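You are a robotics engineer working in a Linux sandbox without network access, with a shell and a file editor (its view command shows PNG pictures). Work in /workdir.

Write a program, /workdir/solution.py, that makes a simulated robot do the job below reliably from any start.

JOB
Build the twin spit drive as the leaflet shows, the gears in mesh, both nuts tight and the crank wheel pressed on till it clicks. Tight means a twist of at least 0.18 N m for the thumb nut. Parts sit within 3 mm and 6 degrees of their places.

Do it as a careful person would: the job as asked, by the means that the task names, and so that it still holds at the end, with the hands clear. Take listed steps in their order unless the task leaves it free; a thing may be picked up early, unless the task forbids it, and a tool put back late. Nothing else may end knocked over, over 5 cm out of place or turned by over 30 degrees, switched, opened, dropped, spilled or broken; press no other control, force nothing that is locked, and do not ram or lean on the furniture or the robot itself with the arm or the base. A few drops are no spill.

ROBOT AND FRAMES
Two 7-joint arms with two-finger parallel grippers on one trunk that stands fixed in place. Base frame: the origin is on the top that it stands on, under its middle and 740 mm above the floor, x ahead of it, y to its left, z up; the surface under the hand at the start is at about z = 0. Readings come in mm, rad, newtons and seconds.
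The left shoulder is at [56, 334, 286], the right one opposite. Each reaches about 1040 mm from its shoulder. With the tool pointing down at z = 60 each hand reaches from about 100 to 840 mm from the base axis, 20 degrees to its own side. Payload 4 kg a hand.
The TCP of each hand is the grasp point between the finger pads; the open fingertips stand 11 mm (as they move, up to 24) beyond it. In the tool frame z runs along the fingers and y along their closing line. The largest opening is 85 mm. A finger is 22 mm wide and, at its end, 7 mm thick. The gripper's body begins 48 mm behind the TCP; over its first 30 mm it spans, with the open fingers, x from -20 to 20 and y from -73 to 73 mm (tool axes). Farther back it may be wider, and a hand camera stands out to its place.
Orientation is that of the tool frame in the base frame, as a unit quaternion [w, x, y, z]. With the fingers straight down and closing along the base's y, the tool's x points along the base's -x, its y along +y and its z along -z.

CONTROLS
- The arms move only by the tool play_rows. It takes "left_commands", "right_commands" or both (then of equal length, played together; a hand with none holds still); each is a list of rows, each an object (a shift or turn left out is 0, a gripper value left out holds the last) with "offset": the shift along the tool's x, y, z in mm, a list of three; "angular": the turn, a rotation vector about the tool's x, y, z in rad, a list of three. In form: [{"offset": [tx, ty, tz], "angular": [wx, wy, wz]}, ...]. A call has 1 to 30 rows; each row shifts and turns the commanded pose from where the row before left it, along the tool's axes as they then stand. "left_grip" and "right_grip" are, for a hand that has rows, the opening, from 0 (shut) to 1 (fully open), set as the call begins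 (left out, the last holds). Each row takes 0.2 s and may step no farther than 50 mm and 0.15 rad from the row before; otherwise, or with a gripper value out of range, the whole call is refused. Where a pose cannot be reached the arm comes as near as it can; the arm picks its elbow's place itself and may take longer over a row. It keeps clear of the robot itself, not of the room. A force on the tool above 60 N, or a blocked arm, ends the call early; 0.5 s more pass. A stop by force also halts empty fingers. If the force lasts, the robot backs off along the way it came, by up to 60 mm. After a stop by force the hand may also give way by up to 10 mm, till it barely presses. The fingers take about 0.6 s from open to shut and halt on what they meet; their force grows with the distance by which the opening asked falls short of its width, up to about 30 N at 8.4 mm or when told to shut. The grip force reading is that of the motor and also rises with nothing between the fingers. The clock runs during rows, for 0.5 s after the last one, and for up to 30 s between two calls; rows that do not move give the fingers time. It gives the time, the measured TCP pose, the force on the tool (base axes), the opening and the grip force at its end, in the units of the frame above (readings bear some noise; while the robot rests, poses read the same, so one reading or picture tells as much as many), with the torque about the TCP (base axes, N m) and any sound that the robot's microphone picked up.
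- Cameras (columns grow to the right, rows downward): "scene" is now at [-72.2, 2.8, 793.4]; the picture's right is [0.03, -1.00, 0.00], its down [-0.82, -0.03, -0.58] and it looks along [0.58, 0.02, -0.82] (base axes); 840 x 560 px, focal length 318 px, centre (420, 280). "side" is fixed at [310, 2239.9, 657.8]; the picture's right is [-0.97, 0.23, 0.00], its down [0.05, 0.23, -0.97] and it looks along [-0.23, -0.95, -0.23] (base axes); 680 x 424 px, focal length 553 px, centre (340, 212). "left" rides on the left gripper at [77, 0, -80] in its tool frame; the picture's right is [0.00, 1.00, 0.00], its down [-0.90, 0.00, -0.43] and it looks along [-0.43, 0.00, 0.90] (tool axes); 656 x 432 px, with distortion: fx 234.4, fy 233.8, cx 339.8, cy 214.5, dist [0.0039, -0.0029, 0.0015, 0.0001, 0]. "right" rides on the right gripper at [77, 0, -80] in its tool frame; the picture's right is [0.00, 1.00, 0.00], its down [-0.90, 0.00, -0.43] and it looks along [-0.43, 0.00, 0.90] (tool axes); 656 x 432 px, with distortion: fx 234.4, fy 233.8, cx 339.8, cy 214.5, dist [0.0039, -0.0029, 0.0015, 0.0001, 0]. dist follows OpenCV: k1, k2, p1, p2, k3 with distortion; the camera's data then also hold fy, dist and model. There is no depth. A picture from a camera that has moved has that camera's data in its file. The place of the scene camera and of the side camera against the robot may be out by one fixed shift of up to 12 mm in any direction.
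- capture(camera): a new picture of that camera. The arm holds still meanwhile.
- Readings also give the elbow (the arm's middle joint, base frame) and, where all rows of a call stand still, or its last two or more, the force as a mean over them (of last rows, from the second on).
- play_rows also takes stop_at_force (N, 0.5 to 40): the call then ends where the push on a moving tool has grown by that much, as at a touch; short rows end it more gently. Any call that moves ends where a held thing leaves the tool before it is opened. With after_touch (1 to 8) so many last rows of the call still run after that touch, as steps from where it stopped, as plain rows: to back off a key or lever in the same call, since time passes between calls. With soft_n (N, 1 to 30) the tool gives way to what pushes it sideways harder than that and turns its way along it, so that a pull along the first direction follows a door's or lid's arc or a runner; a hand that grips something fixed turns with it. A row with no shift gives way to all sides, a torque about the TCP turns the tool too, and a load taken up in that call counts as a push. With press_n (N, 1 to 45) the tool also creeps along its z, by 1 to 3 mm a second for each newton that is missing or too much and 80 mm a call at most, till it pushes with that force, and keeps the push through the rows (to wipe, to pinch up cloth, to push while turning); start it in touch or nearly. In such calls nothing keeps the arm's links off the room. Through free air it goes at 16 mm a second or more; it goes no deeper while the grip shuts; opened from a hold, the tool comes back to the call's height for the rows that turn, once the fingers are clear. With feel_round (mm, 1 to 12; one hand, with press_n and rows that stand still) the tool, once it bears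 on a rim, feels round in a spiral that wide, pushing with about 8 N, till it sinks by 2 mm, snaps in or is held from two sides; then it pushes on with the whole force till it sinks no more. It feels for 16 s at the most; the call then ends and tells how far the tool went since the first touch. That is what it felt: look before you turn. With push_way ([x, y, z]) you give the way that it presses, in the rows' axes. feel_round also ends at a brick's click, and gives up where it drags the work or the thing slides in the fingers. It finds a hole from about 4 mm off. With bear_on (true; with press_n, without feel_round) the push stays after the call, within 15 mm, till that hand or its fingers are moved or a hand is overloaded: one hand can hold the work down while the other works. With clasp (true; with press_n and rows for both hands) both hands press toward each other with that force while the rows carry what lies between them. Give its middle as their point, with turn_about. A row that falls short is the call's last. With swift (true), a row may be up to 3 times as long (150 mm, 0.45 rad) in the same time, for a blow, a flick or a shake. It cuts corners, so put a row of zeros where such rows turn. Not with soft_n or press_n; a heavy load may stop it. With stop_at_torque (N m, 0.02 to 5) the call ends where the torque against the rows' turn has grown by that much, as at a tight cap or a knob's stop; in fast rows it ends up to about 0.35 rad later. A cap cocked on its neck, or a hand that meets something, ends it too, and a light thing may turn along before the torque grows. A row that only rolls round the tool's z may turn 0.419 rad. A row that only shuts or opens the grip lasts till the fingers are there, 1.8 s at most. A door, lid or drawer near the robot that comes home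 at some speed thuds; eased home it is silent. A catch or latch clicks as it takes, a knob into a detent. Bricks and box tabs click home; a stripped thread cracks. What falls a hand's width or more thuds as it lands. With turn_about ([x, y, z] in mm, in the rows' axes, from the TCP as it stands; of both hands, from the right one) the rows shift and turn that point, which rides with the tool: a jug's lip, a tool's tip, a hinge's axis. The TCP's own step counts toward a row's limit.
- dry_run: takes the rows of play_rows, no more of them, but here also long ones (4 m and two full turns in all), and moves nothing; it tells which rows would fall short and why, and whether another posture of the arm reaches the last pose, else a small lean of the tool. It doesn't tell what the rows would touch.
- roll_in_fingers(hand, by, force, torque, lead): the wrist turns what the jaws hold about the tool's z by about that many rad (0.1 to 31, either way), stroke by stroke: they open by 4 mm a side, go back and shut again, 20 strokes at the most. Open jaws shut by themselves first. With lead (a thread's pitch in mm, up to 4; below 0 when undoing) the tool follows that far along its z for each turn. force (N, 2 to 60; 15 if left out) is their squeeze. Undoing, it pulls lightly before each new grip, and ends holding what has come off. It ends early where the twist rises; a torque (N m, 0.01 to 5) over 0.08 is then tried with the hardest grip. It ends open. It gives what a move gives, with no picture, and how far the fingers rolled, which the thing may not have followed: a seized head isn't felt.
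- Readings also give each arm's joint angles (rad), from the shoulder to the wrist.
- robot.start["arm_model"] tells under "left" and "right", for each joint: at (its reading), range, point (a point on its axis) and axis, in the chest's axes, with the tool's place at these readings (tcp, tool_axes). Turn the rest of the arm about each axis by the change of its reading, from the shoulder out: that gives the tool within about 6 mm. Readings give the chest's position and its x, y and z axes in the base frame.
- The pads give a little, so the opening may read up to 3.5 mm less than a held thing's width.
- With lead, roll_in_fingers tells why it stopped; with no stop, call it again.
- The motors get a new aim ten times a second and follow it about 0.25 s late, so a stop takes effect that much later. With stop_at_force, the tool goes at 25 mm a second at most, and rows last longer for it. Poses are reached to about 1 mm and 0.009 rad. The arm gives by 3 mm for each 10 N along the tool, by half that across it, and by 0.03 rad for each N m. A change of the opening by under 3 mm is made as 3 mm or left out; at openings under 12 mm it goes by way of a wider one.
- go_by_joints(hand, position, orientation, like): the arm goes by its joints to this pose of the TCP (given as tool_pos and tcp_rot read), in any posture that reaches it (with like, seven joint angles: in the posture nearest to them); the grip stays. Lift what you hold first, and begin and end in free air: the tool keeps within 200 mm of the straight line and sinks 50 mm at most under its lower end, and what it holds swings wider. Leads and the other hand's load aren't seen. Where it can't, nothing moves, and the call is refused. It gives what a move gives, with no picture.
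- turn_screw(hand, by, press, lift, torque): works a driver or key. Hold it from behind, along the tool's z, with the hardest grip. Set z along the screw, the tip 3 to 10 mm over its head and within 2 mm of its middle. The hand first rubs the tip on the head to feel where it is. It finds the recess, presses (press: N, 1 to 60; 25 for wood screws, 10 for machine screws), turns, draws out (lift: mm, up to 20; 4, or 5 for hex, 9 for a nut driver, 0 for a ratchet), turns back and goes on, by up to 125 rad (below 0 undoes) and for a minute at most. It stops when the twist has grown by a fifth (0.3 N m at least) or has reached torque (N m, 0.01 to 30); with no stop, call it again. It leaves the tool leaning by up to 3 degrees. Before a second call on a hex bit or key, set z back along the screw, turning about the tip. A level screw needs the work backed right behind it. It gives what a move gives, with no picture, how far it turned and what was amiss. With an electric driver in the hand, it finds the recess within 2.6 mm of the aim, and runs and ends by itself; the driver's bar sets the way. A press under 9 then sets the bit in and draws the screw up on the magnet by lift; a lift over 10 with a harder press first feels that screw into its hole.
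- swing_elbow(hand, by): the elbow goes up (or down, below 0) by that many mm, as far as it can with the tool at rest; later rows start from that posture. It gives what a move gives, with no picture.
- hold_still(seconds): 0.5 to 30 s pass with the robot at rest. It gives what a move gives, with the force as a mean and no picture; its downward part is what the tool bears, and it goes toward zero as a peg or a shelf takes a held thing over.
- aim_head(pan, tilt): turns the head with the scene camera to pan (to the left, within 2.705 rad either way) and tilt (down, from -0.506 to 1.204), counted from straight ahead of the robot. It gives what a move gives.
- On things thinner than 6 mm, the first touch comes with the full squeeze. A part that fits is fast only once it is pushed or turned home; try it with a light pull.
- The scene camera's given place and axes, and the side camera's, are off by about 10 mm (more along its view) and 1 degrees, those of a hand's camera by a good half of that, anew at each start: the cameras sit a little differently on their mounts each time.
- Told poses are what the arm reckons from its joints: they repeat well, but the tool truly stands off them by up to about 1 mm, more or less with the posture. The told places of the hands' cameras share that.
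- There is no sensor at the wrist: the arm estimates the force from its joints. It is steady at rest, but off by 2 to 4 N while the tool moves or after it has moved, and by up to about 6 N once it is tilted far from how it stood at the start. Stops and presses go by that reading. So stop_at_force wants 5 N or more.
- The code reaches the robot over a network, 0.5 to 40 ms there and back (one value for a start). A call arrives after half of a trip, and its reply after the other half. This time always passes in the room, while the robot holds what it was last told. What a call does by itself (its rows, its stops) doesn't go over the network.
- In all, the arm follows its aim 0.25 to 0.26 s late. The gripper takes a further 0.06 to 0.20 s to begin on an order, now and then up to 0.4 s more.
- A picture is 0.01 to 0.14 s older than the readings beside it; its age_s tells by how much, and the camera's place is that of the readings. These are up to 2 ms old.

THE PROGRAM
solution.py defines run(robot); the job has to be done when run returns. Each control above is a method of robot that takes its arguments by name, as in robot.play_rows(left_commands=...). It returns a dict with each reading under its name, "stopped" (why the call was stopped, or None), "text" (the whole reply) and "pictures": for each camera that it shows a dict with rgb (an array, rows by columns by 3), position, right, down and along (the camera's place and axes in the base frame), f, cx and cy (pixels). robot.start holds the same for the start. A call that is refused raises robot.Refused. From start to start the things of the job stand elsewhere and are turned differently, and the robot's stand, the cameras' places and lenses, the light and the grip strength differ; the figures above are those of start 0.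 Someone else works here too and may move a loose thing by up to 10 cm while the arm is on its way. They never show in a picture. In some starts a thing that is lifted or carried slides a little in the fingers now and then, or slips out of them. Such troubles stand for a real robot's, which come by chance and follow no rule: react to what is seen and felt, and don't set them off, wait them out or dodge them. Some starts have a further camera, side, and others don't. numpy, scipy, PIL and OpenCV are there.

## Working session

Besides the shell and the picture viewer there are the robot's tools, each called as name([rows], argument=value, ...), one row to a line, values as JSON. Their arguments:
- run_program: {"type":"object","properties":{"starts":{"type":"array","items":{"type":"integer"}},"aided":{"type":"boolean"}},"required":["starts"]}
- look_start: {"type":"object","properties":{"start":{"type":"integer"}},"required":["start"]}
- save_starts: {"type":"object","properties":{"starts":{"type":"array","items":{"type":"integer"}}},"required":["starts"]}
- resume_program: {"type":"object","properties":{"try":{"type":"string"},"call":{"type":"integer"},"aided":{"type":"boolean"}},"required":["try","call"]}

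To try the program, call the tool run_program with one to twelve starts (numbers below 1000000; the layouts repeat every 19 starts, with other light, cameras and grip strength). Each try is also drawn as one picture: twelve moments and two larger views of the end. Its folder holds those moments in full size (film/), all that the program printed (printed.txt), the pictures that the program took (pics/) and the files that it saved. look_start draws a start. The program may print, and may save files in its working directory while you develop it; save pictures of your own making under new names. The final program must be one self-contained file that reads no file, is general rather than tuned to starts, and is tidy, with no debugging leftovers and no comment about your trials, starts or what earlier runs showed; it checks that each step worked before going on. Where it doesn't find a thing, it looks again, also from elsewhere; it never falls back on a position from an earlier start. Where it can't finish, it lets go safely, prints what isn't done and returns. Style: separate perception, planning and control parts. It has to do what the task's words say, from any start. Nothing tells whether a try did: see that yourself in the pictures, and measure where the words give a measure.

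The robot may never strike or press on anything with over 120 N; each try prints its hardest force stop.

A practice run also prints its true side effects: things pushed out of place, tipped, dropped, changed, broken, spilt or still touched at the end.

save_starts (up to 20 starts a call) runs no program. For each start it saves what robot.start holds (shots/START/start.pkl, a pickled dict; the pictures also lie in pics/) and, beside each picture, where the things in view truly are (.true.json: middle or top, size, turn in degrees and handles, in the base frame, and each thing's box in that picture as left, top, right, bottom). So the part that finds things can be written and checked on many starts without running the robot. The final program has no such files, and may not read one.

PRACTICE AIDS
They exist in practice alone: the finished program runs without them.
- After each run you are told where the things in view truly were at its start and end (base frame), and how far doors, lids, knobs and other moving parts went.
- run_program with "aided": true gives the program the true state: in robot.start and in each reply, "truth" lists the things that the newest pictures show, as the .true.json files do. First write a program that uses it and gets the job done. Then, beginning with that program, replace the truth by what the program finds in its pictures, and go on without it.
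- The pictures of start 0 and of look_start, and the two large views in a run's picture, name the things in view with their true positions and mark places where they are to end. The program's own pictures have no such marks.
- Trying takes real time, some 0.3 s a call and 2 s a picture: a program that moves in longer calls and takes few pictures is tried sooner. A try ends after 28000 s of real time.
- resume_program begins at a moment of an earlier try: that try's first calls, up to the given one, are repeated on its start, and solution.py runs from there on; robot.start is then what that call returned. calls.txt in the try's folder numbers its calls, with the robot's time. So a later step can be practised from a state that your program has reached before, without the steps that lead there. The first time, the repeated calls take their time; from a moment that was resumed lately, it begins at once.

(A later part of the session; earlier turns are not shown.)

run_program(starts=[95,96,98,100,101,105,107,108,110,112,113,103], aided=true)

```text
start 95: the program ran to its end; ended at 930 s after 296 calls; force stops 0; side effects: none; picture: runs/021_start95/film.png
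truly, at the start (base frame, mm): spit drive plate middle [468.0, -11.0, 30.0], turned 153.0 degrees; spit gear middle [507.0, -431.0, 31.0], turned 54.0 degrees; idler gear middle [387.0, -394.0, 22.0], turned -124.0 degrees; drive gear middle [442.0, -201.0, 35.0], turned 113.0 degrees; idler gear middle [365.0, -287.0, 22.0], turned 129.0 degrees; spit gear middle [539.0, -212.0, 31.0], turned -178.0 degrees; spacer sleeve middle [460.0, 468.0, 9.0], turned -179.0 degrees; spacer sleeve middle [497.0, 351.0, 23.0], turned -144.0 degrees; bearing bridge middle [399.0, 312.0, 24.0], turned 94.0 degrees; thumb nut middle [528.0, 277.0, 18.0], turned -159.0 degrees; thumb nut middle [546.0, 362.0, 17.0], turned 159.0 degrees; crank wheel middle [551.0, 443.0, 25.0], turned 4.0 degrees; gear board middle [444.0, -306.0, 9.0], turned 83.0 degrees; spit drive leaflet middle [181.0, 11.0, 133.0], turned 86.0 degrees; bridge board middle [457.0, 316.0, 10.0], turned 94.0 degrees
truly, at the end (base frame, mm): spit drive plate middle [469.0, -11.0, 30.0], turned 153.0 degrees; spit gear middle [541.0, -43.0, 36.0], turned 61.0 degrees; idler gear middle [424.0, -12.0, 27.0], turned -119.0 degrees; drive gear middle [470.0, -8.0, 40.0], turned 116.0 degrees; idler gear middle [495.0, -47.0, 27.0], turned -173.0 degrees; spit gear middle [400.0, 28.0, 36.0], turned -120.0 degrees; spacer sleeve middle [581.0, -63.0, 28.0], turned 117.0 degrees; spacer sleeve middle [360.0, 48.0, 28.0], turned 145.0 degrees; bearing bridge middle [469.0, -7.0, 44.0], turned 153.0 degrees; thumb nut middle [581.0, -63.0, 55.0], turned 172.0 degrees; thumb nut middle [359.0, 48.0, 55.0], turned 122.0 degrees; crank wheel middle [470.0, -8.0, 70.0], turned -90.0 degrees; green t-shirt middle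 [309.0, -633.0, 32.0], its own corners (two of the hem, then the upper outer ends) [[305.0, -554.0, 1.0], [313.0, -626.0, 1.0], [211.0, -682.0, 1.0], [386.0, -578.0, 1.0]], the middle of its top edge [287.0, -717.0, 5.0], 20% lying open
140 Trying again: the spacer sleeve has slipped out of the fingers.
268 Trying again: the crank wheel has slipped out of the fingers.
296 The spit drive is built.
296 real 1545 cpu 109 sim 930.3

start 96: the program ran to its end; ended at 988 s after 324 calls; force stops 0; side effects: none; picture: runs/021_start96/film.png
truly, at the start (base frame, mm): spit drive plate middle [497.0, 196.0, 30.0], turned -162.0 degrees; spit gear middle [306.0, -207.0, 31.0], turned -14.0 degrees; idler gear middle [245.0, -24.0, 22.0], turned 167.0 degrees; drive gear middle [369.0, -102.0, 35.0], turned 44.0 degrees; idler gear middle [312.0, 25.0, 22.0], turned 79.0 degrees; spit gear middle [435.0, -37.0, 31.0], turned 44.0 degrees; spacer sleeve middle [749.0, 396.0, 23.0], turned 148.0 degrees; spacer sleeve middle [782.0, 273.0, 9.0], turned 135.0 degrees; bearing bridge middle [716.0, 446.0, 24.0], turned 44.0 degrees; thumb nut middle [772.0, 339.0, 17.0], turned 44.0 degrees; thumb nut middle [815.0, 362.0, 17.0], turned -100.0 degrees; crank wheel middle [866.0, 445.0, 27.0], turned -13.0 degrees; spit drive leaflet middle [364.0, 427.0, 133.0], turned 39.0 degrees; gear board middle [334.0, -66.0, 9.0], turned 44.0 degrees
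truly, at the end (base frame, mm): spit drive plate middle [497.0, 196.0, 30.0], turned -162.0 degrees; spit gear middle [421.0, 175.0, 36.0], turned 0.0 degrees; idler gear middle [466.0, 165.0, 27.0], turned 92.0 degrees; drive gear middle [496.0, 200.0, 40.0], turned 102.0 degrees; idler gear middle [541.0, 189.0, 27.0], turned -180.0 degrees; spit gear middle [571.0, 225.0, 36.0], turned 46.0 degrees; spacer sleeve middle [378.0, 161.0, 28.0], turned 40.0 degrees; spacer sleeve middle [614.0, 239.0, 28.0], turned 81.0 degrees; bearing bridge middle [497.0, 200.0, 44.0], turned 18.0 degrees; thumb nut middle [378.0, 161.0, 55.0], turned -95.0 degrees; thumb nut middle [614.0, 239.0, 55.0], turned -165.0 degrees; crank wheel middle [496.0, 200.0, 70.0], turned -75.0 degrees; spit drive leaflet middle [364.0, 427.0, 133.0], turned 39.0 degrees
122 Trying again: the spacer sleeve has slipped out of the fingers.
195 Trying again: the bearing bridge has slipped out of the fingers.
324 The spit drive is built.
324 real 1557 cpu 118 sim 987.7

start 98: the program ran to its end; ended at 1076 s after 354 calls; force stops 0; side effects: none; picture: runs/021_start98/film.png
truly, at the start (base frame, mm): spit drive plate middle [438.0, -177.0, 30.0], turned -123.0 degrees; spit gear middle [-55.0, -189.0, 28.0], turned -63.0 degrees; idler gear middle [15.0, -87.0, 22.0], turned -130.0 degrees; drive gear middle [88.0, -210.0, 35.0], turned 0.0 degrees; idler gear middle [155.0, -55.0, 19.0], turned 143.0 degrees; spit gear middle [193.0, -253.0, 31.0], turned 38.0 degrees; spacer sleeve middle [751.0, -151.0, 23.0], turned -25.0 degrees; spacer sleeve middle [608.0, -237.0, 23.0], turned 4.0 degrees; bearing bridge middle [715.0, -100.0, 24.0], turned 0.0 degrees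; thumb nut middle [705.0, -263.0, 9.0], turned 122.0 degrees; thumb nut middle [771.0, -245.0, 17.0], turned 145.0 degrees; crank wheel middle [838.0, -185.0, 27.0], turned 88.0 degrees; spit drive leaflet middle [425.0, 163.0, 133.0], turned -14.0 degrees; bridge board middle [715.0, -158.0, 10.0], turned 0.0 degrees
truly, at the end (base frame, mm): spit drive plate middle [438.0, -178.0, 30.0], turned -123.0 degrees; spit gear middle [478.0, -110.0, 36.0], turned 46.0 degrees; idler gear middle [476.0, -156.0, 27.0], turned -6.0 degrees; drive gear middle [435.0, -176.0, 40.0], turned 34.0 degrees; idler gear middle [433.0, -222.0, 27.0], turned 119.0 degrees; spit gear middle [392.0, -241.0, 36.0], turned 67.0 degrees; spacer sleeve middle [503.0, -71.0, 28.0], turned 180.0 degrees; spacer sleeve middle [366.0, -279.0, 28.0], turned -74.0 degrees; bearing bridge middle [435.0, -175.0, 44.0], turned -123.0 degrees; thumb nut middle [503.0, -72.0, 55.0], turned 161.0 degrees; thumb nut middle [367.0, -279.0, 55.0], turned 23.0 degrees; crank wheel middle [435.0, -176.0, 70.0], turned 38.0 degrees
37 Trying again: the drive gear has slipped out of the fingers.
58 Trying again: the drive gear has slipped out of the fingers.
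77 Trying again: the drive gear has slipped out of the fingers.
190 Trying again: the spacer sleeve is no longer where it was.
354 The spit drive is built.
354 real 1678 cpu 130 sim 1075.8

start 100: the program ran to its end; ended at 1003 s after 322 calls; force stops 0; side effects: none; picture: runs/021_start100/film.png
truly, at the start (base frame, mm): spit drive plate middle [407.0, 157.0, 30.0], turned 175.0 degrees; spit gear middle [858.0, 234.0, 27.0], turned 86.0 degrees; idler gear middle [835.0, 91.0, 22.0], turned -76.0 degrees; drive gear middle [764.0, 237.0, 35.0], turned -72.0 degrees; idler gear middle [626.0, 72.0, 22.0], turned 28.0 degrees; spit gear middle [647.0, 248.0, 31.0], turned 109.0 degrees; spacer sleeve middle [244.0, 166.0, 9.0], turned 91.0 degrees; spacer sleeve middle [42.0, 245.0, 23.0], turned -37.0 degrees; bearing bridge middle [85.0, 102.0, 24.0], turned -180.0 degrees; thumb nut middle [186.0, 239.0, 17.0], turned 67.0 degrees; thumb nut middle [22.0, 177.0, 17.0], turned 90.0 degrees; crank wheel middle [-39.0, 180.0, 27.0], turned -152.0 degrees; spit drive leaflet middle [391.0, -172.0, 133.0], turned -173.0 degrees
truly, at the end (base frame, mm): spit drive plate middle [407.0, 157.0, 30.0], turned 175.0 degrees; spit gear middle [486.0, 154.0, 36.0], turned 143.0 degrees; idler gear middle [445.0, 133.0, 27.0], turned 149.0 degrees; drive gear middle [408.0, 161.0, 40.0], turned -50.0 degrees; idler gear middle [367.0, 140.0, 27.0], turned 61.0 degrees; spit gear middle [330.0, 167.0, 36.0], turned -176.0 degrees; spacer sleeve middle [531.0, 150.0, 28.0], turned -111.0 degrees; spacer sleeve middle [284.0, 170.0, 28.0], turned -99.0 degrees; bearing bridge middle [407.0, 160.0, 44.0], turned 175.0 degrees; thumb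 nut middle [531.0, 150.0, 55.0], turned 30.0 degrees; thumb nut middle [284.0, 171.0, 55.0], turned 59.0 degrees; crank wheel middle [408.0, 161.0, 70.0], turned 112.0 degrees
322 The spit drive is built.
322 real 1552 cpu 111 sim 1002.7

start 101: the program ran to its end; ended at 862 s after 268 calls; force stops 0; side effects: none; picture: runs/021_start101/film.png
truly, at the start (base frame, mm): spit drive plate middle [476.0, 143.0, 30.0], turned -92.0 degrees; spit gear middle [587.0, -278.0, 31.0], turned -163.0 degrees; idler gear middle [437.0, -187.0, 22.0], turned 122.0 degrees; drive gear middle [436.0, -283.0, 35.0], turned 7.0 degrees; idler gear middle [408.0, -52.0, 19.0], turned -128.0 degrees; spit gear middle [604.0, -60.0, 31.0], turned 120.0 degrees; spacer sleeve middle [610.0, 436.0, 23.0], turned -2.0 degrees; spacer sleeve middle [533.0, 396.0, 23.0], turned -76.0 degrees; bearing bridge middle [477.0, 476.0, 24.0], turned 94.0 degrees; thumb nut middle [571.0, 337.0, 11.0], turned -3.0 degrees; thumb nut middle [552.0, 472.0, 17.0], turned -83.0 degrees; crank wheel middle [600.0, 550.0, 27.0], turned 161.0 degrees; bridge board middle [535.0, 480.0, 10.0], turned 94.0 degrees; spit drive leaflet middle [264.0, 232.0, 133.0], turned 93.0 degrees; gear board middle [508.0, -165.0, 9.0], turned 88.0 degrees
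truly, at the end (base frame, mm): spit drive plate middle [476.0, 143.0, 30.0], turned -92.0 degrees; spit gear middle [476.0, 222.0, 36.0], turned -110.0 degrees; idler gear middle [495.0, 103.0, 27.0], turned 125.0 degrees; drive gear middle [473.0, 144.0, 40.0], turned 13.0 degrees; idler gear middle [498.0, 182.0, 27.0], turned 107.0 degrees; spit gear middle [470.0, 65.0, 36.0], turned 136.0 degrees; bearing bridge middle [473.0, 144.0, 44.0], turned 88.0 degrees; thumb nut middle [477.0, 267.0, 55.0], turned 26.0 degrees; thumb nut middle [467.0, 20.0, 55.0], turned 152.0 degrees; crank wheel middle [473.0, 144.0, 70.0], turned 71.0 degrees; green t-shirt middle [360.0, -483.0, 32.0], its own corners (two of the hem, then the upper outer ends) [[355.0, -404.0, 1.0], [364.0, -476.0, 1.0], [261.0, -532.0, 1.0], [436.0, -428.0, 1.0]], the middle of its top edge [337.0, -567.0, 5.0], 20% lying open; bridge board middle [535.0, 480.0, 10.0], turned 94.0 degrees; spit drive leaflet middle [264.0, 232.0, 133.0], turned 93.0 degrees
268 The spit drive is built.
268 real 1486 cpu 76 sim 861.7

start 105: the program ran to its end; ended at 888 s after 289 calls; force stops 0; side effects: none; picture: runs/021_start105/film.png
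truly, at the start (base frame, mm): spit drive plate middle [517.0, 118.0, 30.0], turned -54.0 degrees; spit gear middle [245.0, -161.0, 31.0], turned 65.0 degrees; idler gear middle [209.0, -63.0, 22.0], turned -161.0 degrees; drive gear middle [385.0, -103.0, 35.0], turned -2.0 degrees; idler gear middle [274.0, 15.0, 22.0], turned 89.0 degrees; spit gear middle [407.0, -7.0, 31.0], turned 53.0 degrees; spacer sleeve middle [739.0, 234.0, 9.0], turned 19.0 degrees; spacer sleeve middle [729.0, 369.0, 23.0], turned 51.0 degrees; bearing bridge middle [718.0, 425.0, 24.0], turned 27.0 degrees; thumb nut middle [768.0, 325.0, 17.0], turned 113.0 degrees; thumb nut middle [772.0, 270.0, 9.0], turned -23.0 degrees; crank wheel middle [857.0, 416.0, 27.0], turned 128.0 degrees; spit drive leaflet middle [406.0, 481.0, 133.0], turned 62.0 degrees; gear board middle [311.0, -51.0, 9.0], turned 53.0 degrees; bridge board middle [744.0, 374.0, 10.0], turned 27.0 degrees
truly, at the end (base frame, mm): spit drive plate middle [517.0, 118.0, 30.0], turned -54.0 degrees; spit gear middle [467.0, 179.0, 36.0], turned 86.0 degrees; idler gear middle [510.0, 162.0, 27.0], turned -68.0 degrees; drive gear middle [514.0, 116.0, 40.0], turned 6.0 degrees; idler gear middle [556.0, 99.0, 27.0], turned 94.0 degrees; spit gear middle [559.0, 52.0, 36.0], turned 84.0 degrees; spacer sleeve middle [440.0, 216.0, 28.0], turned -52.0 degrees; spacer sleeve middle [587.0, 15.0, 28.0], turned -77.0 degrees; bearing bridge middle [514.0, 116.0, 44.0], turned 126.0 degrees; thumb nut middle [586.0, 16.0, 55.0], turned 54.0 degrees; thumb nut middle [440.0, 216.0, 55.0], turned 14.0 degrees; crank wheel middle [514.0, 116.0, 70.0], turned 113.0 degrees; spit drive leaflet middle [406.0, 481.0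, 133.0], turned 62.0 degrees
289 The spit drive is built.
289 real 1442 cpu 98 sim 887.6

start 107: the program ran to its end; ended at 1025 s after 335 calls; force stops 0; side effects: none; picture: runs/021_start107/film.png
truly, at the start (base frame, mm): spit drive plate middle [399.0, 196.0, 30.0], turned -122.0 degrees; spit gear middle [815.0, 252.0, 31.0], turned 75.0 degrees; idler gear middle [745.0, 101.0, 19.0], turned 17.0 degrees; drive gear middle [688.0, 249.0, 35.0], turned -171.0 degrees; idler gear middle [641.0, 163.0, 22.0], turned -114.0 degrees; spit gear middle [596.0, 234.0, 31.0], turned -171.0 degrees; spacer sleeve middle [129.0, 229.0, 23.0], turned -97.0 degrees; spacer sleeve middle [224.0, 231.0, 9.0], turned -89.0 degrees; bearing bridge middle [78.0, 101.0, 24.0], turned -178.0 degrees; thumb nut middle [14.0, 259.0, 12.0], turned 23.0 degrees; thumb nut middle [66.0, 187.0, 17.0], turned -95.0 degrees; crank wheel middle [-23.0, 185.0, 27.0], turned 12.0 degrees; spit drive leaflet middle [437.0, -99.0, 133.0], turned 172.0 degrees; bridge board middle [75.0, 159.0, 10.0], turned -178.0 degrees
truly, at the end (base frame, mm): spit drive plate middle [399.0, 196.0, 30.0], turned -122.0 degrees; spit gear middle [437.0, 264.0, 36.0], turned -4.0 degrees; idler gear middle [437.0, 218.0, 27.0], turned -70.0 degrees; drive gear middle [395.0, 198.0, 40.0], turned -151.0 degrees; idler gear middle [395.0, 152.0, 27.0], turned -84.0 degrees; spit gear middle [354.0, 132.0, 36.0], turned 174.0 degrees; spacer sleeve middle [329.0, 93.0, 28.0], turned 8.0 degrees; bearing bridge middle [395.0, 198.0, 44.0], turned -123.0 degrees; thumb nut middle [461.0, 303.0, 55.0], turned -26.0 degrees; thumb nut middle [329.0, 93.0, 55.0],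 turned 177.0 degrees; crank wheel middle [395.0, 198.0, 70.0], turned -79.0 degrees
106 Trying again: the fingers closed to 0 mm, which is not the idler gear's width.
259 REFUSED 259 go_by_joints it found no way there; nothing moved
334 The spit drive is built.
334 real 1544 cpu 117 sim 1024.8

start 108: the program ran to its end; ended at 928 s after 317 calls; force stops 0; side effects: none; picture: runs/021_start108/film.png
truly, at the start (base frame, mm): spit drive plate middle [392.0, -171.0, 30.0], turned 119.0 degrees; spit gear middle [-54.0, -126.0, 28.0], turned 57.0 degrees; idler gear middle [49.0, -134.0, 22.0], turned -80.0 degrees; drive gear middle [88.0, -210.0, 35.0], turned 0.0 degrees; idler gear middle [145.0, -53.0, 18.0], turned 89.0 degrees; spit gear middle [176.0, -252.0, 31.0], turned -127.0 degrees; spacer sleeve middle [778.0, -182.0, 23.0], turned 23.0 degrees; spacer sleeve middle [741.0, -186.0, 23.0], turned 180.0 degrees; bearing bridge middle [664.0, -129.0, 24.0], turned -1.0 degrees; thumb nut middle [650.0, -253.0, 17.0], turned 95.0 degrees; thumb nut middle [579.0, -218.0, 17.0], turned 150.0 degrees; crank wheel middle [750.0, -259.0, 27.0], turned 93.0 degrees; spit drive leaflet middle [390.0, 111.0, 133.0], turned -1.0 degrees; bridge board middle [663.0, -187.0, 10.0], turned -1.0 degrees
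truly, at the end (base frame, mm): spit drive plate middle [392.0, -171.0, 30.0], turned 119.0 degrees; spit gear middle [433.0, -238.0, 36.0], turned -169.0 degrees; idler gear middle [356.0, -146.0, 27.0], turned -59.0 degrees; drive gear middle [396.0, -169.0, 40.0], turned 43.0 degrees; idler gear middle [393.0, -215.0, 27.0], turned 31.0 degrees; spit gear middle [358.0, -100.0, 36.0], turned -81.0 degrees; spacer sleeve middle [454.0, -278.0, 28.0], turned 84.0 degrees; spacer sleeve middle [336.0, -60.0, 28.0], turned 101.0 degrees; bearing bridge middle [395.0, -170.0, 44.0], turned -62.0 degrees; thumb nut middle [455.0, -278.0, 55.0], turned 90.0 degrees; thumb nut middle [336.0, -60.0, 55.0], turned -179.0 degrees; crank wheel middle [396.0, -169.0, 70.0], turned 176.0 degrees
288 Trying again: the crank wheel is no longer where it was.
317 The spit drive is built.
317 real 1480 cpu 115 sim 928.0

start 110: the program ran to its end; ended at 890 s after 274 calls; force stops 0; side effects: none; picture: runs/021_start110/film.png
truly, at the start (base frame, mm): spit drive plate middle [500.0, -119.0, 30.0], turned 23.0 degrees; spit gear middle [559.0, -516.0, 27.0], turned 102.0 degrees; idler gear middle [394.0, -523.0, 22.0], turned 176.0 degrees; drive gear middle [494.0, -428.0, 35.0], turned 93.0 degrees; idler gear middle [370.0, -331.0, 22.0], turned 173.0 degrees; spit gear middle [521.0, -325.0, 31.0], turned -176.0 degrees; spacer sleeve middle [484.0, 203.0, 23.0], turned -173.0 degrees; spacer sleeve middle [496.0, 318.0, 23.0], turned -58.0 degrees; bearing bridge middle [394.0, 212.0, 24.0], turned 96.0 degrees; thumb nut middle [545.0, 335.0, 11.0], turned -49.0 degrees; thumb nut middle [455.0, 160.0, 17.0], turned -176.0 degrees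; crank wheel middle [482.0, 267.0, 27.0], turned 96.0 degrees; bridge board middle [452.0, 219.0, 10.0], turned 96.0 degrees; gear board middle [444.0, -431.0, 9.0], turned 93.0 degrees; spit drive leaflet middle [179.0, -58.0, 133.0], turned 91.0 degrees
truly, at the end (base frame, mm): spit drive plate middle [500.0, -119.0, 30.0], turned 23.0 degrees; spit gear middle [430.0, -154.0, 36.0], turned 178.0 degrees; idler gear middle [528.0, -85.0, 27.0], turned -175.0 degrees; drive gear middle [502.0, -123.0, 40.0], turned 99.0 degrees; idler gear middle [456.0, -116.0, 27.0], turned 125.0 degrees; spit gear middle [574.0, -92.0, 36.0], turned 174.0 degrees; spacer sleeve middle [388.0, -171.0, 28.0], turned 12.0 degrees; bearing bridge middle [502.0, -122.0, 44.0], turned 23.0 degrees; thumb nut middle [388.0, -172.0, 55.0], turned -113.0 degrees; thumb nut middle [616.0, -74.0, 55.0], turned -139.0 degrees; crank wheel middle [502.0, -123.0, 70.0], turned 27.0 degrees; green t-shirt middle [310.0, -733.0, 32.0], its own corners (two of the hem, then the upper outer ends) [[305.0, -654.0, 1.0], [314.0, -726.0, 1.0], [211.0, -782.0, 1.0], [386.0, -678.0, 1.0]], the middle of its top edge [287.0, -817.0, 5.0], 20% lying open; gear board middle [444.0, -431.0, 9.0], turned 93.0 degrees
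274 The spit drive is built.
274 real 1450 cpu 81 sim 890.5

start 112: the program ran to its end; ended at 834 s after 276 calls; force stops 0; side effects: none; picture: runs/021_start112/film.png
truly, at the start (base frame, mm): spit drive plate middle [509.0, 201.0, 30.0], turned 31.0 degrees; spit gear middle [231.0, -152.0, 31.0], turned 34.0 degrees; idler gear middle [168.0, -63.0, 22.0], turned -154.0 degrees; drive gear middle [309.0, -100.0, 35.0], turned 34.0 degrees; idler gear middle [256.0, 17.0, 22.0], turned 180.0 degrees; spit gear middle [386.0, -48.0, 31.0], turned 34.0 degrees; spacer sleeve middle [699.0, 309.0, 23.0], turned 162.0 degrees; spacer sleeve middle [750.0, 402.0, 23.0], turned -46.0 degrees; bearing bridge middle [719.0, 433.0, 24.0], turned 45.0 degrees; thumb nut middle [754.0, 258.0, 17.0], turned -32.0 degrees; thumb nut middle [896.0, 459.0, 12.0], turned 155.0 degrees; crank wheel middle [868.0, 352.0, 25.0], turned -97.0 degrees; spit drive leaflet middle [377.0, 449.0, 133.0], turned 46.0 degrees; gear board middle [281.0, -59.0, 9.0], turned 34.0 degrees
truly, at the end (base frame, mm): spit drive plate middle [509.0, 201.0, 30.0], turned 31.0 degrees; spit gear middle [444.0, 157.0, 36.0], turned 95.0 degrees; idler gear middle [464.0, 198.0, 27.0], turned -114.0 degrees; drive gear middle [511.0, 198.0, 40.0], turned 83.0 degrees; idler gear middle [532.0, 239.0, 27.0], turned -99.0 degrees; spit gear middle [578.0, 239.0, 36.0], turned 95.0 degrees; spacer sleeve middle [616.0, 262.0, 28.0], turned 178.0 degrees; spacer sleeve middle [404.0, 133.0, 28.0], turned -156.0 degrees; bearing bridge middle [512.0, 198.0, 44.0], turned 31.0 degrees; thumb nut middle [617.0, 262.0, 55.0], turned -91.0 degrees; thumb nut middle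 [405.0, 133.0, 55.0], turned -171.0 degrees; crank wheel middle [511.0, 198.0, 70.0], turned -169.0 degrees; spit drive leaflet middle [377.0, 449.0, 133.0], turned 46.0 degrees
276 The spit drive is built.
276 real 1380 cpu 82 sim 833.7

start 113: the program ran to its end; ended at 897 s after 295 calls; force stops 0; side effects: none; picture: runs/021_start113/film.png
truly, at the start (base frame, mm): spit drive plate middle [541.0, 7.0, 30.0], turned -26.0 degrees; spit gear middle [476.0, -438.0, 31.0], turned -176.0 degrees; idler gear middle [424.0, -339.0, 22.0], turned -126.0 degrees; drive gear middle [591.0, -290.0, 35.0], turned -10.0 degrees; idler gear middle [512.0, -285.0, 22.0], turned 158.0 degrees; spit gear middle [621.0, -188.0, 28.0], turned -145.0 degrees; spacer sleeve middle [633.0, 185.0, 9.0], turned 92.0 degrees; spacer sleeve middle [600.0, 253.0, 23.0], turned -123.0 degrees; bearing bridge middle [452.0, 310.0, 24.0], turned 92.0 degrees; thumb nut middle [527.0, 457.0, 11.0], turned 8.0 degrees; thumb nut middle [516.0, 277.0, 17.0], turned 92.0 degrees; crank wheel middle [604.0, 323.0, 27.0], turned 157.0 degrees; spit drive leaflet middle [190.0, 53.0, 133.0], turned 87.0 degrees; bridge board middle [510.0, 312.0, 10.0], turned 92.0 degrees; gear board middle [511.0, -315.0, 9.0], turned 89.0 degrees
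truly, at the end (base frame, mm): spit drive plate middle [541.0, 7.0, 30.0], turned -26.0 degrees; spit gear middle [610.0, -31.0, 36.0], turned -174.0 degrees; idler gear middle [585.0, 8.0, 27.0], turned -179.0 degrees; drive gear middle [539.0, 3.0, 40.0], turned -3.0 degrees; idler gear middle [514.0, 42.0, 27.0], turned -160.0 degrees; spit gear middle [468.0, 38.0, 36.0], turned -104.0 degrees; spacer sleeve middle [651.0, -51.0, 28.0], turned -28.0 degrees; bearing bridge middle [539.0, 4.0, 44.0], turned -26.0 degrees; thumb nut middle [427.0, 58.0, 55.0], turned -179.0 degrees; thumb nut middle [651.0, -50.0, 55.0], turned 102.0 degrees; crank wheel middle [539.0, 3.0, 70.0], turned 97.0 degrees; green t-shirt middle [360.0, -633.0, 32.0], its own corners (two of the hem, then the upper outer ends) [[355.0, -554.0, 1.0], [364.0, -626.0, 1.0], [261.0, -682.0, 1.0], [436.0, -578.0, 1.0]], the middle of its top edge [337.0, -717.0, 5.0], 20% lying open
140 Trying again: the spacer sleeve can't reach its place as it is held.
295 The spit drive is built.
295 real 1533 cpu 77 sim 897.4

start 103: the program ran to its end; ended at 875 s after 285 calls; force stops 0; side effects: none; picture: runs/021_start103/film.png
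truly, at the start (base frame, mm): spit drive plate middle [492.0, -13.0, 30.0], turned 164.0 degrees; spit gear middle [564.0, -441.0, 28.0], turned -168.0 degrees; idler gear middle [358.0, -352.0, 20.0], turned 178.0 degrees; drive gear middle [385.0, -224.0, 35.0], turned -31.0 degrees; idler gear middle [415.0, -430.0, 22.0], turned -78.0 degrees; spit gear middle [479.0, -280.0, 31.0], turned 178.0 degrees; spacer sleeve middle [521.0, 408.0, 23.0], turned 98.0 degrees; spacer sleeve middle [450.0, 387.0, 23.0], turned -15.0 degrees; bearing bridge middle [392.0, 276.0, 24.0], turned 99.0 degrees; thumb nut middle [512.0, 260.0, 17.0], turned 99.0 degrees; thumb nut middle [460.0, 186.0, 18.0], turned 126.0 degrees; crank wheel middle [477.0, 335.0, 27.0], turned 99.0 degrees; bridge board middle [449.0, 285.0, 10.0], turned 99.0 degrees; spit drive leaflet middle [174.0, 7.0, 133.0], turned 88.0 degrees; gear board middle [460.0, -312.0, 9.0], turned 90.0 degrees
truly, at the end (base frame, mm): spit drive plate middle [492.0, -13.0, 30.0], turned 164.0 degrees; spit gear middle [569.0, -30.0, 36.0], turned -124.0 degrees; idler gear middle [524.0, -42.0, 27.0], turned 4.0 degrees; drive gear middle [493.0, -9.0, 40.0], turned -46.0 degrees; idler gear middle [449.0, -22.0, 27.0], turned -48.0 degrees; spit gear middle [417.0, 12.0, 36.0], turned -169.0 degrees; spacer sleeve middle [612.0, -42.0, 28.0], turned 2.0 degrees; spacer sleeve middle [373.0, 25.0, 28.0], turned -64.0 degrees; bearing bridge middle [494.0, -9.0, 44.0], turned 164.0 degrees; thumb nut middle [612.0, -42.0, 55.0], turned 97.0 degrees; thumb nut middle [373.0, 25.0, 55.0], turned 113.0 degrees; crank wheel middle [493.0, -9.0, 70.0], turned 88.0 degrees; green t-shirt middle [310.0, -633.0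, 32.0], its own corners (two of the hem, then the upper outer ends) [[305.0, -554.0, 1.0], [314.0, -626.0, 1.0], [211.0, -682.0, 1.0], [386.0, -578.0, 1.0]], the middle of its top edge [287.0, -717.0, 5.0], 20% lying open
97 Trying again: the idler gear is no longer where it was.
285 The spit drive is built.
285 real 1452 cpu 83 sim 875.4
```

```bash
cd /workdir; cat dev/build.sh; wc -l src/*.py dev/src/*.py 2>/dev/null; ls; ls runs | tail -20
```

```text
#!/bin/bash
# build.sh            final program
# build.sh dev [FROM] [STOP] [extra]
cd /workdir
if [ "$1" = dev ]; then (cat src/*.py; echo; echo "_FROM=${2:-None};_STOP=${3:-99}"; cat dev/drive.py $4) > solution.py; else cat src/*.py > solution.py; fi
python -m pyflakes solution.py 2>/dev/null | head; python -c "import ast;ast.parse(open('solution.py').read())"; wc -l solution.py
    21 src/00_head.py
   114 src/10_geometry.py
   221 src/20_camera.py
   176 src/21_fit.py
   184 src/22_things.py
   155 src/23_overview.py
   311 src/30_table.py
    94 src/40_kinematics.py
   142 src/41_room.py
   300 src/42_plans.py
    83 src/43_steps.py
    90 src/50_rig.py
   211 src/51_arms.py
   188 src/52_fitter.py
    87 src/53_finisher.py
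   118 src/60_job.py
  2495 total
dev
pics
plot_layouts.py
runs
shots
solution.py
src
start0
v
020_start80
020_start83
020_start84
020_start85
020_start87
020_start88
020_start92
020_start93
021_start100
021_start101
021_start103
021_start105
021_start107
021_start108
021_start110
021_start112
021_start113
021_start95
021_start96
021_start98
```

```bash
cd /workdir; cat src/00_head.py src/10_geometry.py src/20_camera.py
```

```text
"""Builds the twin spit drive: gears, sleeves, bridge, thumb nuts and crank wheel, in the leaflet's order.

The file has five parts: geometry, perception, planning, control and the job itself.
Lengths are in mm, angles in rad, forces in N; places are in the robot's base frame.
"""
import copy
import functools
import itertools
from collections import Counter
from dataclasses import dataclass, field, replace

import cv2
import numpy as np
from scipy.sparse.csgraph import dijkstra
from scipy.spatial.distance import cdist
from scipy.spatial.transform import Rotation

HANDS = ("left", "right")
X, Y, Z = np.eye(3)


# ======================================================================================
# Geometry
# ======================================================================================

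def unit(v):
    v = np.asarray(v, float)
    return v / np.maximum(norm(v), 1e-12)[..., None]


def norm(v):
    return np.sqrt(np.einsum("...i,...i", v, v))


def wrap(angle, period=2 * np.pi):
    """The angle nearest to zero that equals the given one up to whole periods."""
    return (angle + period / 2) % period - period / 2


def turn(vector):
    """Rotation matrix of a rotation vector."""
    return Rotation.from_rotvec(np.array(vector, float)).as_matrix()


def turn_vector(matrix):
    return Rotation.from_matrix(matrix).as_rotvec()


def turn_onto(a, b):
    """The smallest rotation that takes direction a to direction b."""
    a, b = unit(a), unit(b)
    axis = np.cross(a, b)
    if norm(axis) < 1e-9:
        return np.eye(3) if a @ b > 0 else turn(np.pi * unit(np.cross(a, [0.6, 0.8, 0.01])))
    return turn(unit(axis) * np.arctan2(norm(axis), a @ b))


def heading(angle):
    return np.stack([np.cos(angle), np.sin(angle), np.zeros_like(angle, float)], -1)


def azimuth(v):
    return np.arctan2(v[..., 1], v[..., 0])


class Pose:
    """A rigid frame: its origin p and its axes as the columns of R."""

    def __init__(self, p=(0.0, 0.0, 0.0), R=None):
        self.p = np.array(p, float)
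        self.R = np.eye(3) if R is None else np.array(R, float)

    def __matmul__(self, other):
        return Pose(self(other.p), self.R @ other.R)

    def __call__(self, points):
        return np.asarray(points, float) @ self.R.T + self.p

    def local(self, points):
        return (np.asarray(points, float) - self.p) @ self.R

    def rigid(self):
        """The same frame with its axes made exactly square."""
        return Pose(self.p, turn(turn_vector(self.R)))

    def inverse(self):
        return Pose(-self.p @ self.R, self.R.T)

    def shifted(self, by):
        return Pose(self.p + by, self.R)

    def raised(self, by):
        return self.shifted(Z * by)

    def at_height(self, z):
        return self.raised(z - self.p[2])

    def nudged(self, step):
        """Shifted by step[:3] and turned by step[3:], both along its own axes."""
        return self @ Pose(step[:3], turn(step[3:6]))

    def spun(self, angle):
        return Pose(self.p, self.R @ turn(Z * angle))

    def spun_like(self, other, period=0.0):
        """Spun by whole periods, or by any angle if there is none, as near as can be to another frame's turn."""
        angle = azimuth((self.R.T @ turn_onto(other.axis, self.axis) @ other.R)[:, 0])
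        return self.spun(angle - (wrap(angle, period) if period else 0.0))

    def towards(self, other, share):
        return Pose(self.p + share * (other.p - self.p), self.R @ turn(share * turn_vector(self.R.T @ other.R)))

    def gap(self, other):
        """Distance and angle to another frame."""
        return norm(other.p - self.p), norm(turn_vector(self.R.T @ other.R))

    @property
    def axis(self):
        return self.R[:, 2]

    @property
    def tilt(self):
        return float(np.arccos(np.clip(self.R[2, 2], -1, 1)))

    @property
    def yaw(self):
        return float(azimuth(self.R[:, 0]))


def pointing_down(yaw, pitch=0.0):
    """Tool axes for fingers that point down. The camera sits opposite to the yaw's direction;
    a positive pitch leans the hand away from the camera, which lifts the camera."""
    return turn(Z * yaw) @ turn(Y * pitch) @ np.diag([-1.0, 1.0, -1.0])


# ======================================================================================
# Perception: cameras and the fitting of shapes to edges
# ======================================================================================

FULL_OPENING = 85.0
CAMERA_MOUNT = Pose([77, 0, -80], turn(Y * -0.4451) @ turn(Z * np.pi / 2))


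def fingertip(opening):
    """How far the fingertips stand beyond the TCP: they swing on links as they close."""
    return 57.15 * np.sqrt(1 - (opening / 114.3 - 0.103) ** 2) - 32.85


def finger_boxes(opening):
    """Pads, finger links and knuckles as boxes (low corner, high corner) in the tool frame."""
    half, tip = opening / 2, fingertip(opening)
    one = [((-11, half, tip - 38), (11, half + 7.5, tip)),
           ((-8, half + 7, tip - 38), (8, half + 10, tip - 17)),
           ((-14, half + 2, tip - 70), (14, half + 22, tip - 36)),
           ((-20, max(0.0, half - 18), -60), (20, half + 33, tip - 52))]
    return one + [((lo[0], -hi[1], lo[2]), (hi[0], -lo[1], hi[2])) for lo, hi in one]


def grid_points(xs, ys, zs):
    return np.stack(np.meshgrid(xs, ys, zs), -1).reshape(-1, 3).astype(float)


def box_corners(low, high):
    return grid_points(*zip(low, high))


def box_points(low, high, spacing):
    """Points on the faces of a box."""
    grid = grid_points(*[np.linspace(a, b, int(np.ceil((b - a) / spacing)) + 1) for a, b in zip(low, high)])
    return grid[((grid == grid.min(0)) | (grid == grid.max(0))).any(1)]


@functools.cache
def finger_points(opening):
    return np.concatenate([box_points(low, high, 3 if high[2] > -10 else 6) for low, high in finger_boxes(opening)])


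class Lens:
    """How a camera truly sits against its told place, and how it renders the table's wood."""

    def __init__(self):
        self.error = np.zeros(6)
        self.calibrated = False
        self.woods = []

    def learn_wood(self, rgb):
        r, g, b = np.moveaxis(rgb[::4, ::4].astype(float) + 1, 2, 0)
        warm = (r > 150) & (g / r > 0.72) & (g / r < 0.97) & (b / g > 0.55) & (b / g < 0.82)
        if warm.any():
            self.woods.append(rgb[::4, ::4][warm & (g >= np.percentile(g[warm], 40))])

    @property
    def wood(self):
        return np.median(np.concatenate(self.woods + [[[225, 195, 145]]]), 0).astype(np.float32)


class View:
    """One picture with its camera's data. A hand's picture knows the opening of its fingers."""

    def __init__(self, picture, lens, opening=None):
        self.rgb = np.ascontiguousarray(picture["rgb"])
        self.told = Pose(picture["position"], np.column_stack([picture[k] for k in ("right", "down", "along")])).rigid()
        self.focal = np.array([picture["f"], picture.get("fy", picture["f"])])
        self.middle = np.array([picture["cx"], picture["cy"]])
        self.dist = np.array(picture.get("dist", np.zeros(5)), float)
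        self.lens, self.opening, self.screens = lens, opening, []
        self._cache = {}
        if len(lens.woods) < 5:
            lens.learn_wood(self.rgb)

    def _kept(self, key, make):
        if key not in self._cache:
            self._cache[key] = make()
        return self._cache[key]

    @property
    def pose(self):
        return self._kept(("pose", self.lens.error.tobytes()), lambda: self.told.nudged(self.lens.error))

    @property
    def tool(self):
        return self.told @ CAMERA_MOUNT.inverse()

    def project(self, points, pose=None):
        seen = (pose or self.pose).local(points)
        depth = np.maximum(seen[..., 2], 1.0)
        x, y = np.clip(seen[..., 0] / depth, -3, 3), np.clip(seen[..., 1] / depth, -3, 3)
        k1, k2, p1, p2, k3 = self.dist
        r2 = np.minimum(x * x + y * y, 3.2)
        gain = 1 + r2 * (k1 + r2 * (k2 + r2 * k3))
        bent = [x * gain + 2 * p1 * x * y + p2 * (r2 + 2 * x * x), y * gain + p1 * (r2 + 2 * y * y) + 2 * p2 * x * y]
        return np.where(seen[..., 2:] > 1, np.stack(bent, -1) * self.focal + self.middle, -1e3)

    def scale(self, point):
        """Pixels for a millimetre at that point."""
        return self.focal[0] / max(self.pose.local(point)[2], 1.0)

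    @property
    def clear(self):
        """1 for each pixel that neither the hand's own fingers nor the screens cover."""
        return self._kept(("clear", self.lens.calibrated, self.lens.error.tobytes()), self._find_clear)

    def _find_clear(self):
        boxes = [] if self.opening is None else finger_boxes(self.opening) + [((-24, -45, -60), (24, 45, -44))]
        covered = self.cover([self.tool(box_corners(*box)) for box in boxes] + self.screens, 2 if self.lens.calibrated else 12)
        covered[[0, 1, -2, -1]] = covered[:, [0, 1, -2, -1]] = 1
        return 1 - covered

    def shows(self, points):
        return sample(self.clear, self.project(points), cv2.INTER_NEAREST) > 0

    @property
    def slopes(self):
        """Colour gradients along the rows and the columns, raised where the picture is dark."""
        return self._kept("slopes", lambda: self._find_slopes(0.7))

    @property
    def grain(self):
        """The broad edges: the products xx, xy and yy of the blurred gradients, scaled to at most 1."""
        def products():
            dx, dy = self._find_slopes(1.2)
            tensor = cv2.GaussianBlur(np.dstack([(dx * dx).sum(2), (dx * dy).sum(2), (dy * dy).sum(2)]), (0, 0), 0.8)
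            return tensor / (tensor[..., :1] + tensor[..., 2:] + 5.0 ** 2)
        return self._kept("grain", products)

    def _find_slopes(self, blur):
        smooth = cv2.GaussianBlur(self.rgb.astype(np.float32), (0, 0), blur)
        gain = 10 / np.sqrt(cv2.GaussianBlur(smooth.max(2), (0, 0), 6) + 12)[..., None]
        return [cv2.Scharr(smooth, cv2.CV_32F, *order) / 32 * gain for order in ((1, 0), (0, 1))]

    @property
    def colours(self):
        """For each named colour, how well each pixel suits it, from 0 to 1."""
        return self._kept("colours", lambda: name_colours(self.rgb, self.lens.wood))

    @property
    def bare_wood(self):
        return self._kept("bare wood", lambda: find_bare_wood(self.rgb, self.colours["wood"]))

    def cover(self, solids, grow=0):
        """1 for each pixel that one of these convex sets of points covers."""
        covered = np.zeros(self.rgb.shape[:2], np.uint8)
        for corners in solids:
            ahead = corners[self.pose.local(corners)[:, 2] > 5]
            if len(ahead) > 2:
                cv2.fillConvexPoly(covered, cv2.convexHull(np.round(self.project(ahead)).astype(np.int32)), 1)
        return cv2.dilate(covered, np.ones((2 * grow + 1,) * 2, np.uint8))

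    def without_fingers(self):
        """The same view with the fingers treated as part of the scene."""
        twin = copy.copy(self)
        twin.opening, twin._cache = None, {"slopes": self.slopes}
        return twin

    def behind(self, things):
        """The same view with what these things cover left out."""
        twin = copy.copy(self)
        twin.screens, twin._cache = [solid for thing in things for solid in thing.solids], {"slopes": self.slopes}
        return twin

    def would_show(self, tool, points):
        """Which points this hand's camera would see with the tool elsewhere."""
        return self.shows(self.tool(tool.local(points)))

    def tinted(self, colour):
        """The same view with nothing in it but the patches of one colour."""
        twin = copy.copy(self)
        twin.rgb = cv2.GaussianBlur(np.dstack([self.colours[colour] * 120] * 3), (0, 0), 1.0)
        twin._cache = {}
        return twin


def ramp(value, zero, one):
    return np.clip((value - zero) / (one - zero), 0, 1)


def name_colours(rgb, wood):
    """Colours are judged against the table's wood, which takes out the light and the camera's cast."""
    smooth = cv2.GaussianBlur(rgb.astype(np.float32), (0, 0), 0.8)
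    logs = np.log((smooth + 6) / (wood + 6))
    glare = ramp(smooth[..., 1], wood[1], 250)
    red = (logs[..., 0] - logs[..., 1]) * (1 - glare)
    blue = logs[..., 2] - logs[..., 1] - 0.08 * glare
    light = np.exp(logs.max(2))
    lit = ramp(light, 0.1, 0.2)
    grey = ramp(blue - 0.3 * red, 0.06, 0.13) * ramp(blue - red, 0.85, 0.65) * ramp(np.abs(red + 0.03), 0.27, 0.18)
    return {
        "blue": ramp(blue, 0.3, 0.42) * ramp(red, -0.2, -0.32) * ramp(light, 0.2, 0.4),
        "green": ramp(red, -0.16, -0.26) * ramp(blue + 0.35 * red, 0.18, 0.08) * ramp(blue, -0.5, -0.3) * lit,
        "red": ramp(red, 0.3, 0.45) * ramp(blue + 0.4 * red, -0.1, 0.1) * lit,
        "yellow": ramp(blue + ramp(light, 0.7, 0.25) * 0.45, -0.25, -0.5) * ramp(red, 0.42, 0.3) * lit,
        "white": grey * ramp(light, 0.45, 0.7),
        "black": np.maximum(ramp(light, 0.36, 0.2), grey * ramp(light, 0.9, 0.7)),
        "wood": (ramp(np.abs(red), 0.2, 0.12) * ramp(blue - 0.3 * red, 0.13, 0.06) * ramp(blue, -0.55, -0.35)
                 * ramp(light, 0.3, 0.5))}


def find_bare_wood(rgb, wooden):
    """How much each pixel looks like the table: of its colour, and neither paler nor yellower than the wood round it.
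    The other pixels are set black and white by turns, so that they cancel in the median."""
    smooth = cv2.GaussianBlur(rgb, (0, 0), 1.0)
    chequer = (np.indices(wooden[::3, ::3].shape).sum(0) % 2 * 255).astype(np.uint8)
    median = cv2.medianBlur(np.where(wooden[::3, ::3, None] > 0.5, smooth[::3, ::3], chequer[..., None]), 29)
    red, _, blue = np.moveaxis(np.log((smooth + 6.0) / (cv2.resize(median, wooden.shape[::-1]) + 6.0)), 2, 0)
    paler, yellower = ramp(blue, 0.08, 0.15), ramp(red - blue, 0.12, 0.22) * ramp(red, -0.25, -0.1)
    return wooden * (1 - np.maximum(paler, yellower))


def sample(image, pixels, how=cv2.INTER_LINEAR):
    """The image's values at these pixels, zero outside it."""
    flat = np.asarray(pixels, np.float32).reshape(-1, 2)
    padded = np.concatenate([flat, np.zeros((-len(flat) % 256 or 256, 2), np.float32)]).reshape(-1, 256, 2)
    values = cv2.remap(image, padded, None, how).reshape(-1, *image.shape[2:])[:len(flat)]
    return values.reshape(pixels.shape[:-1] + image.shape[2:])
```

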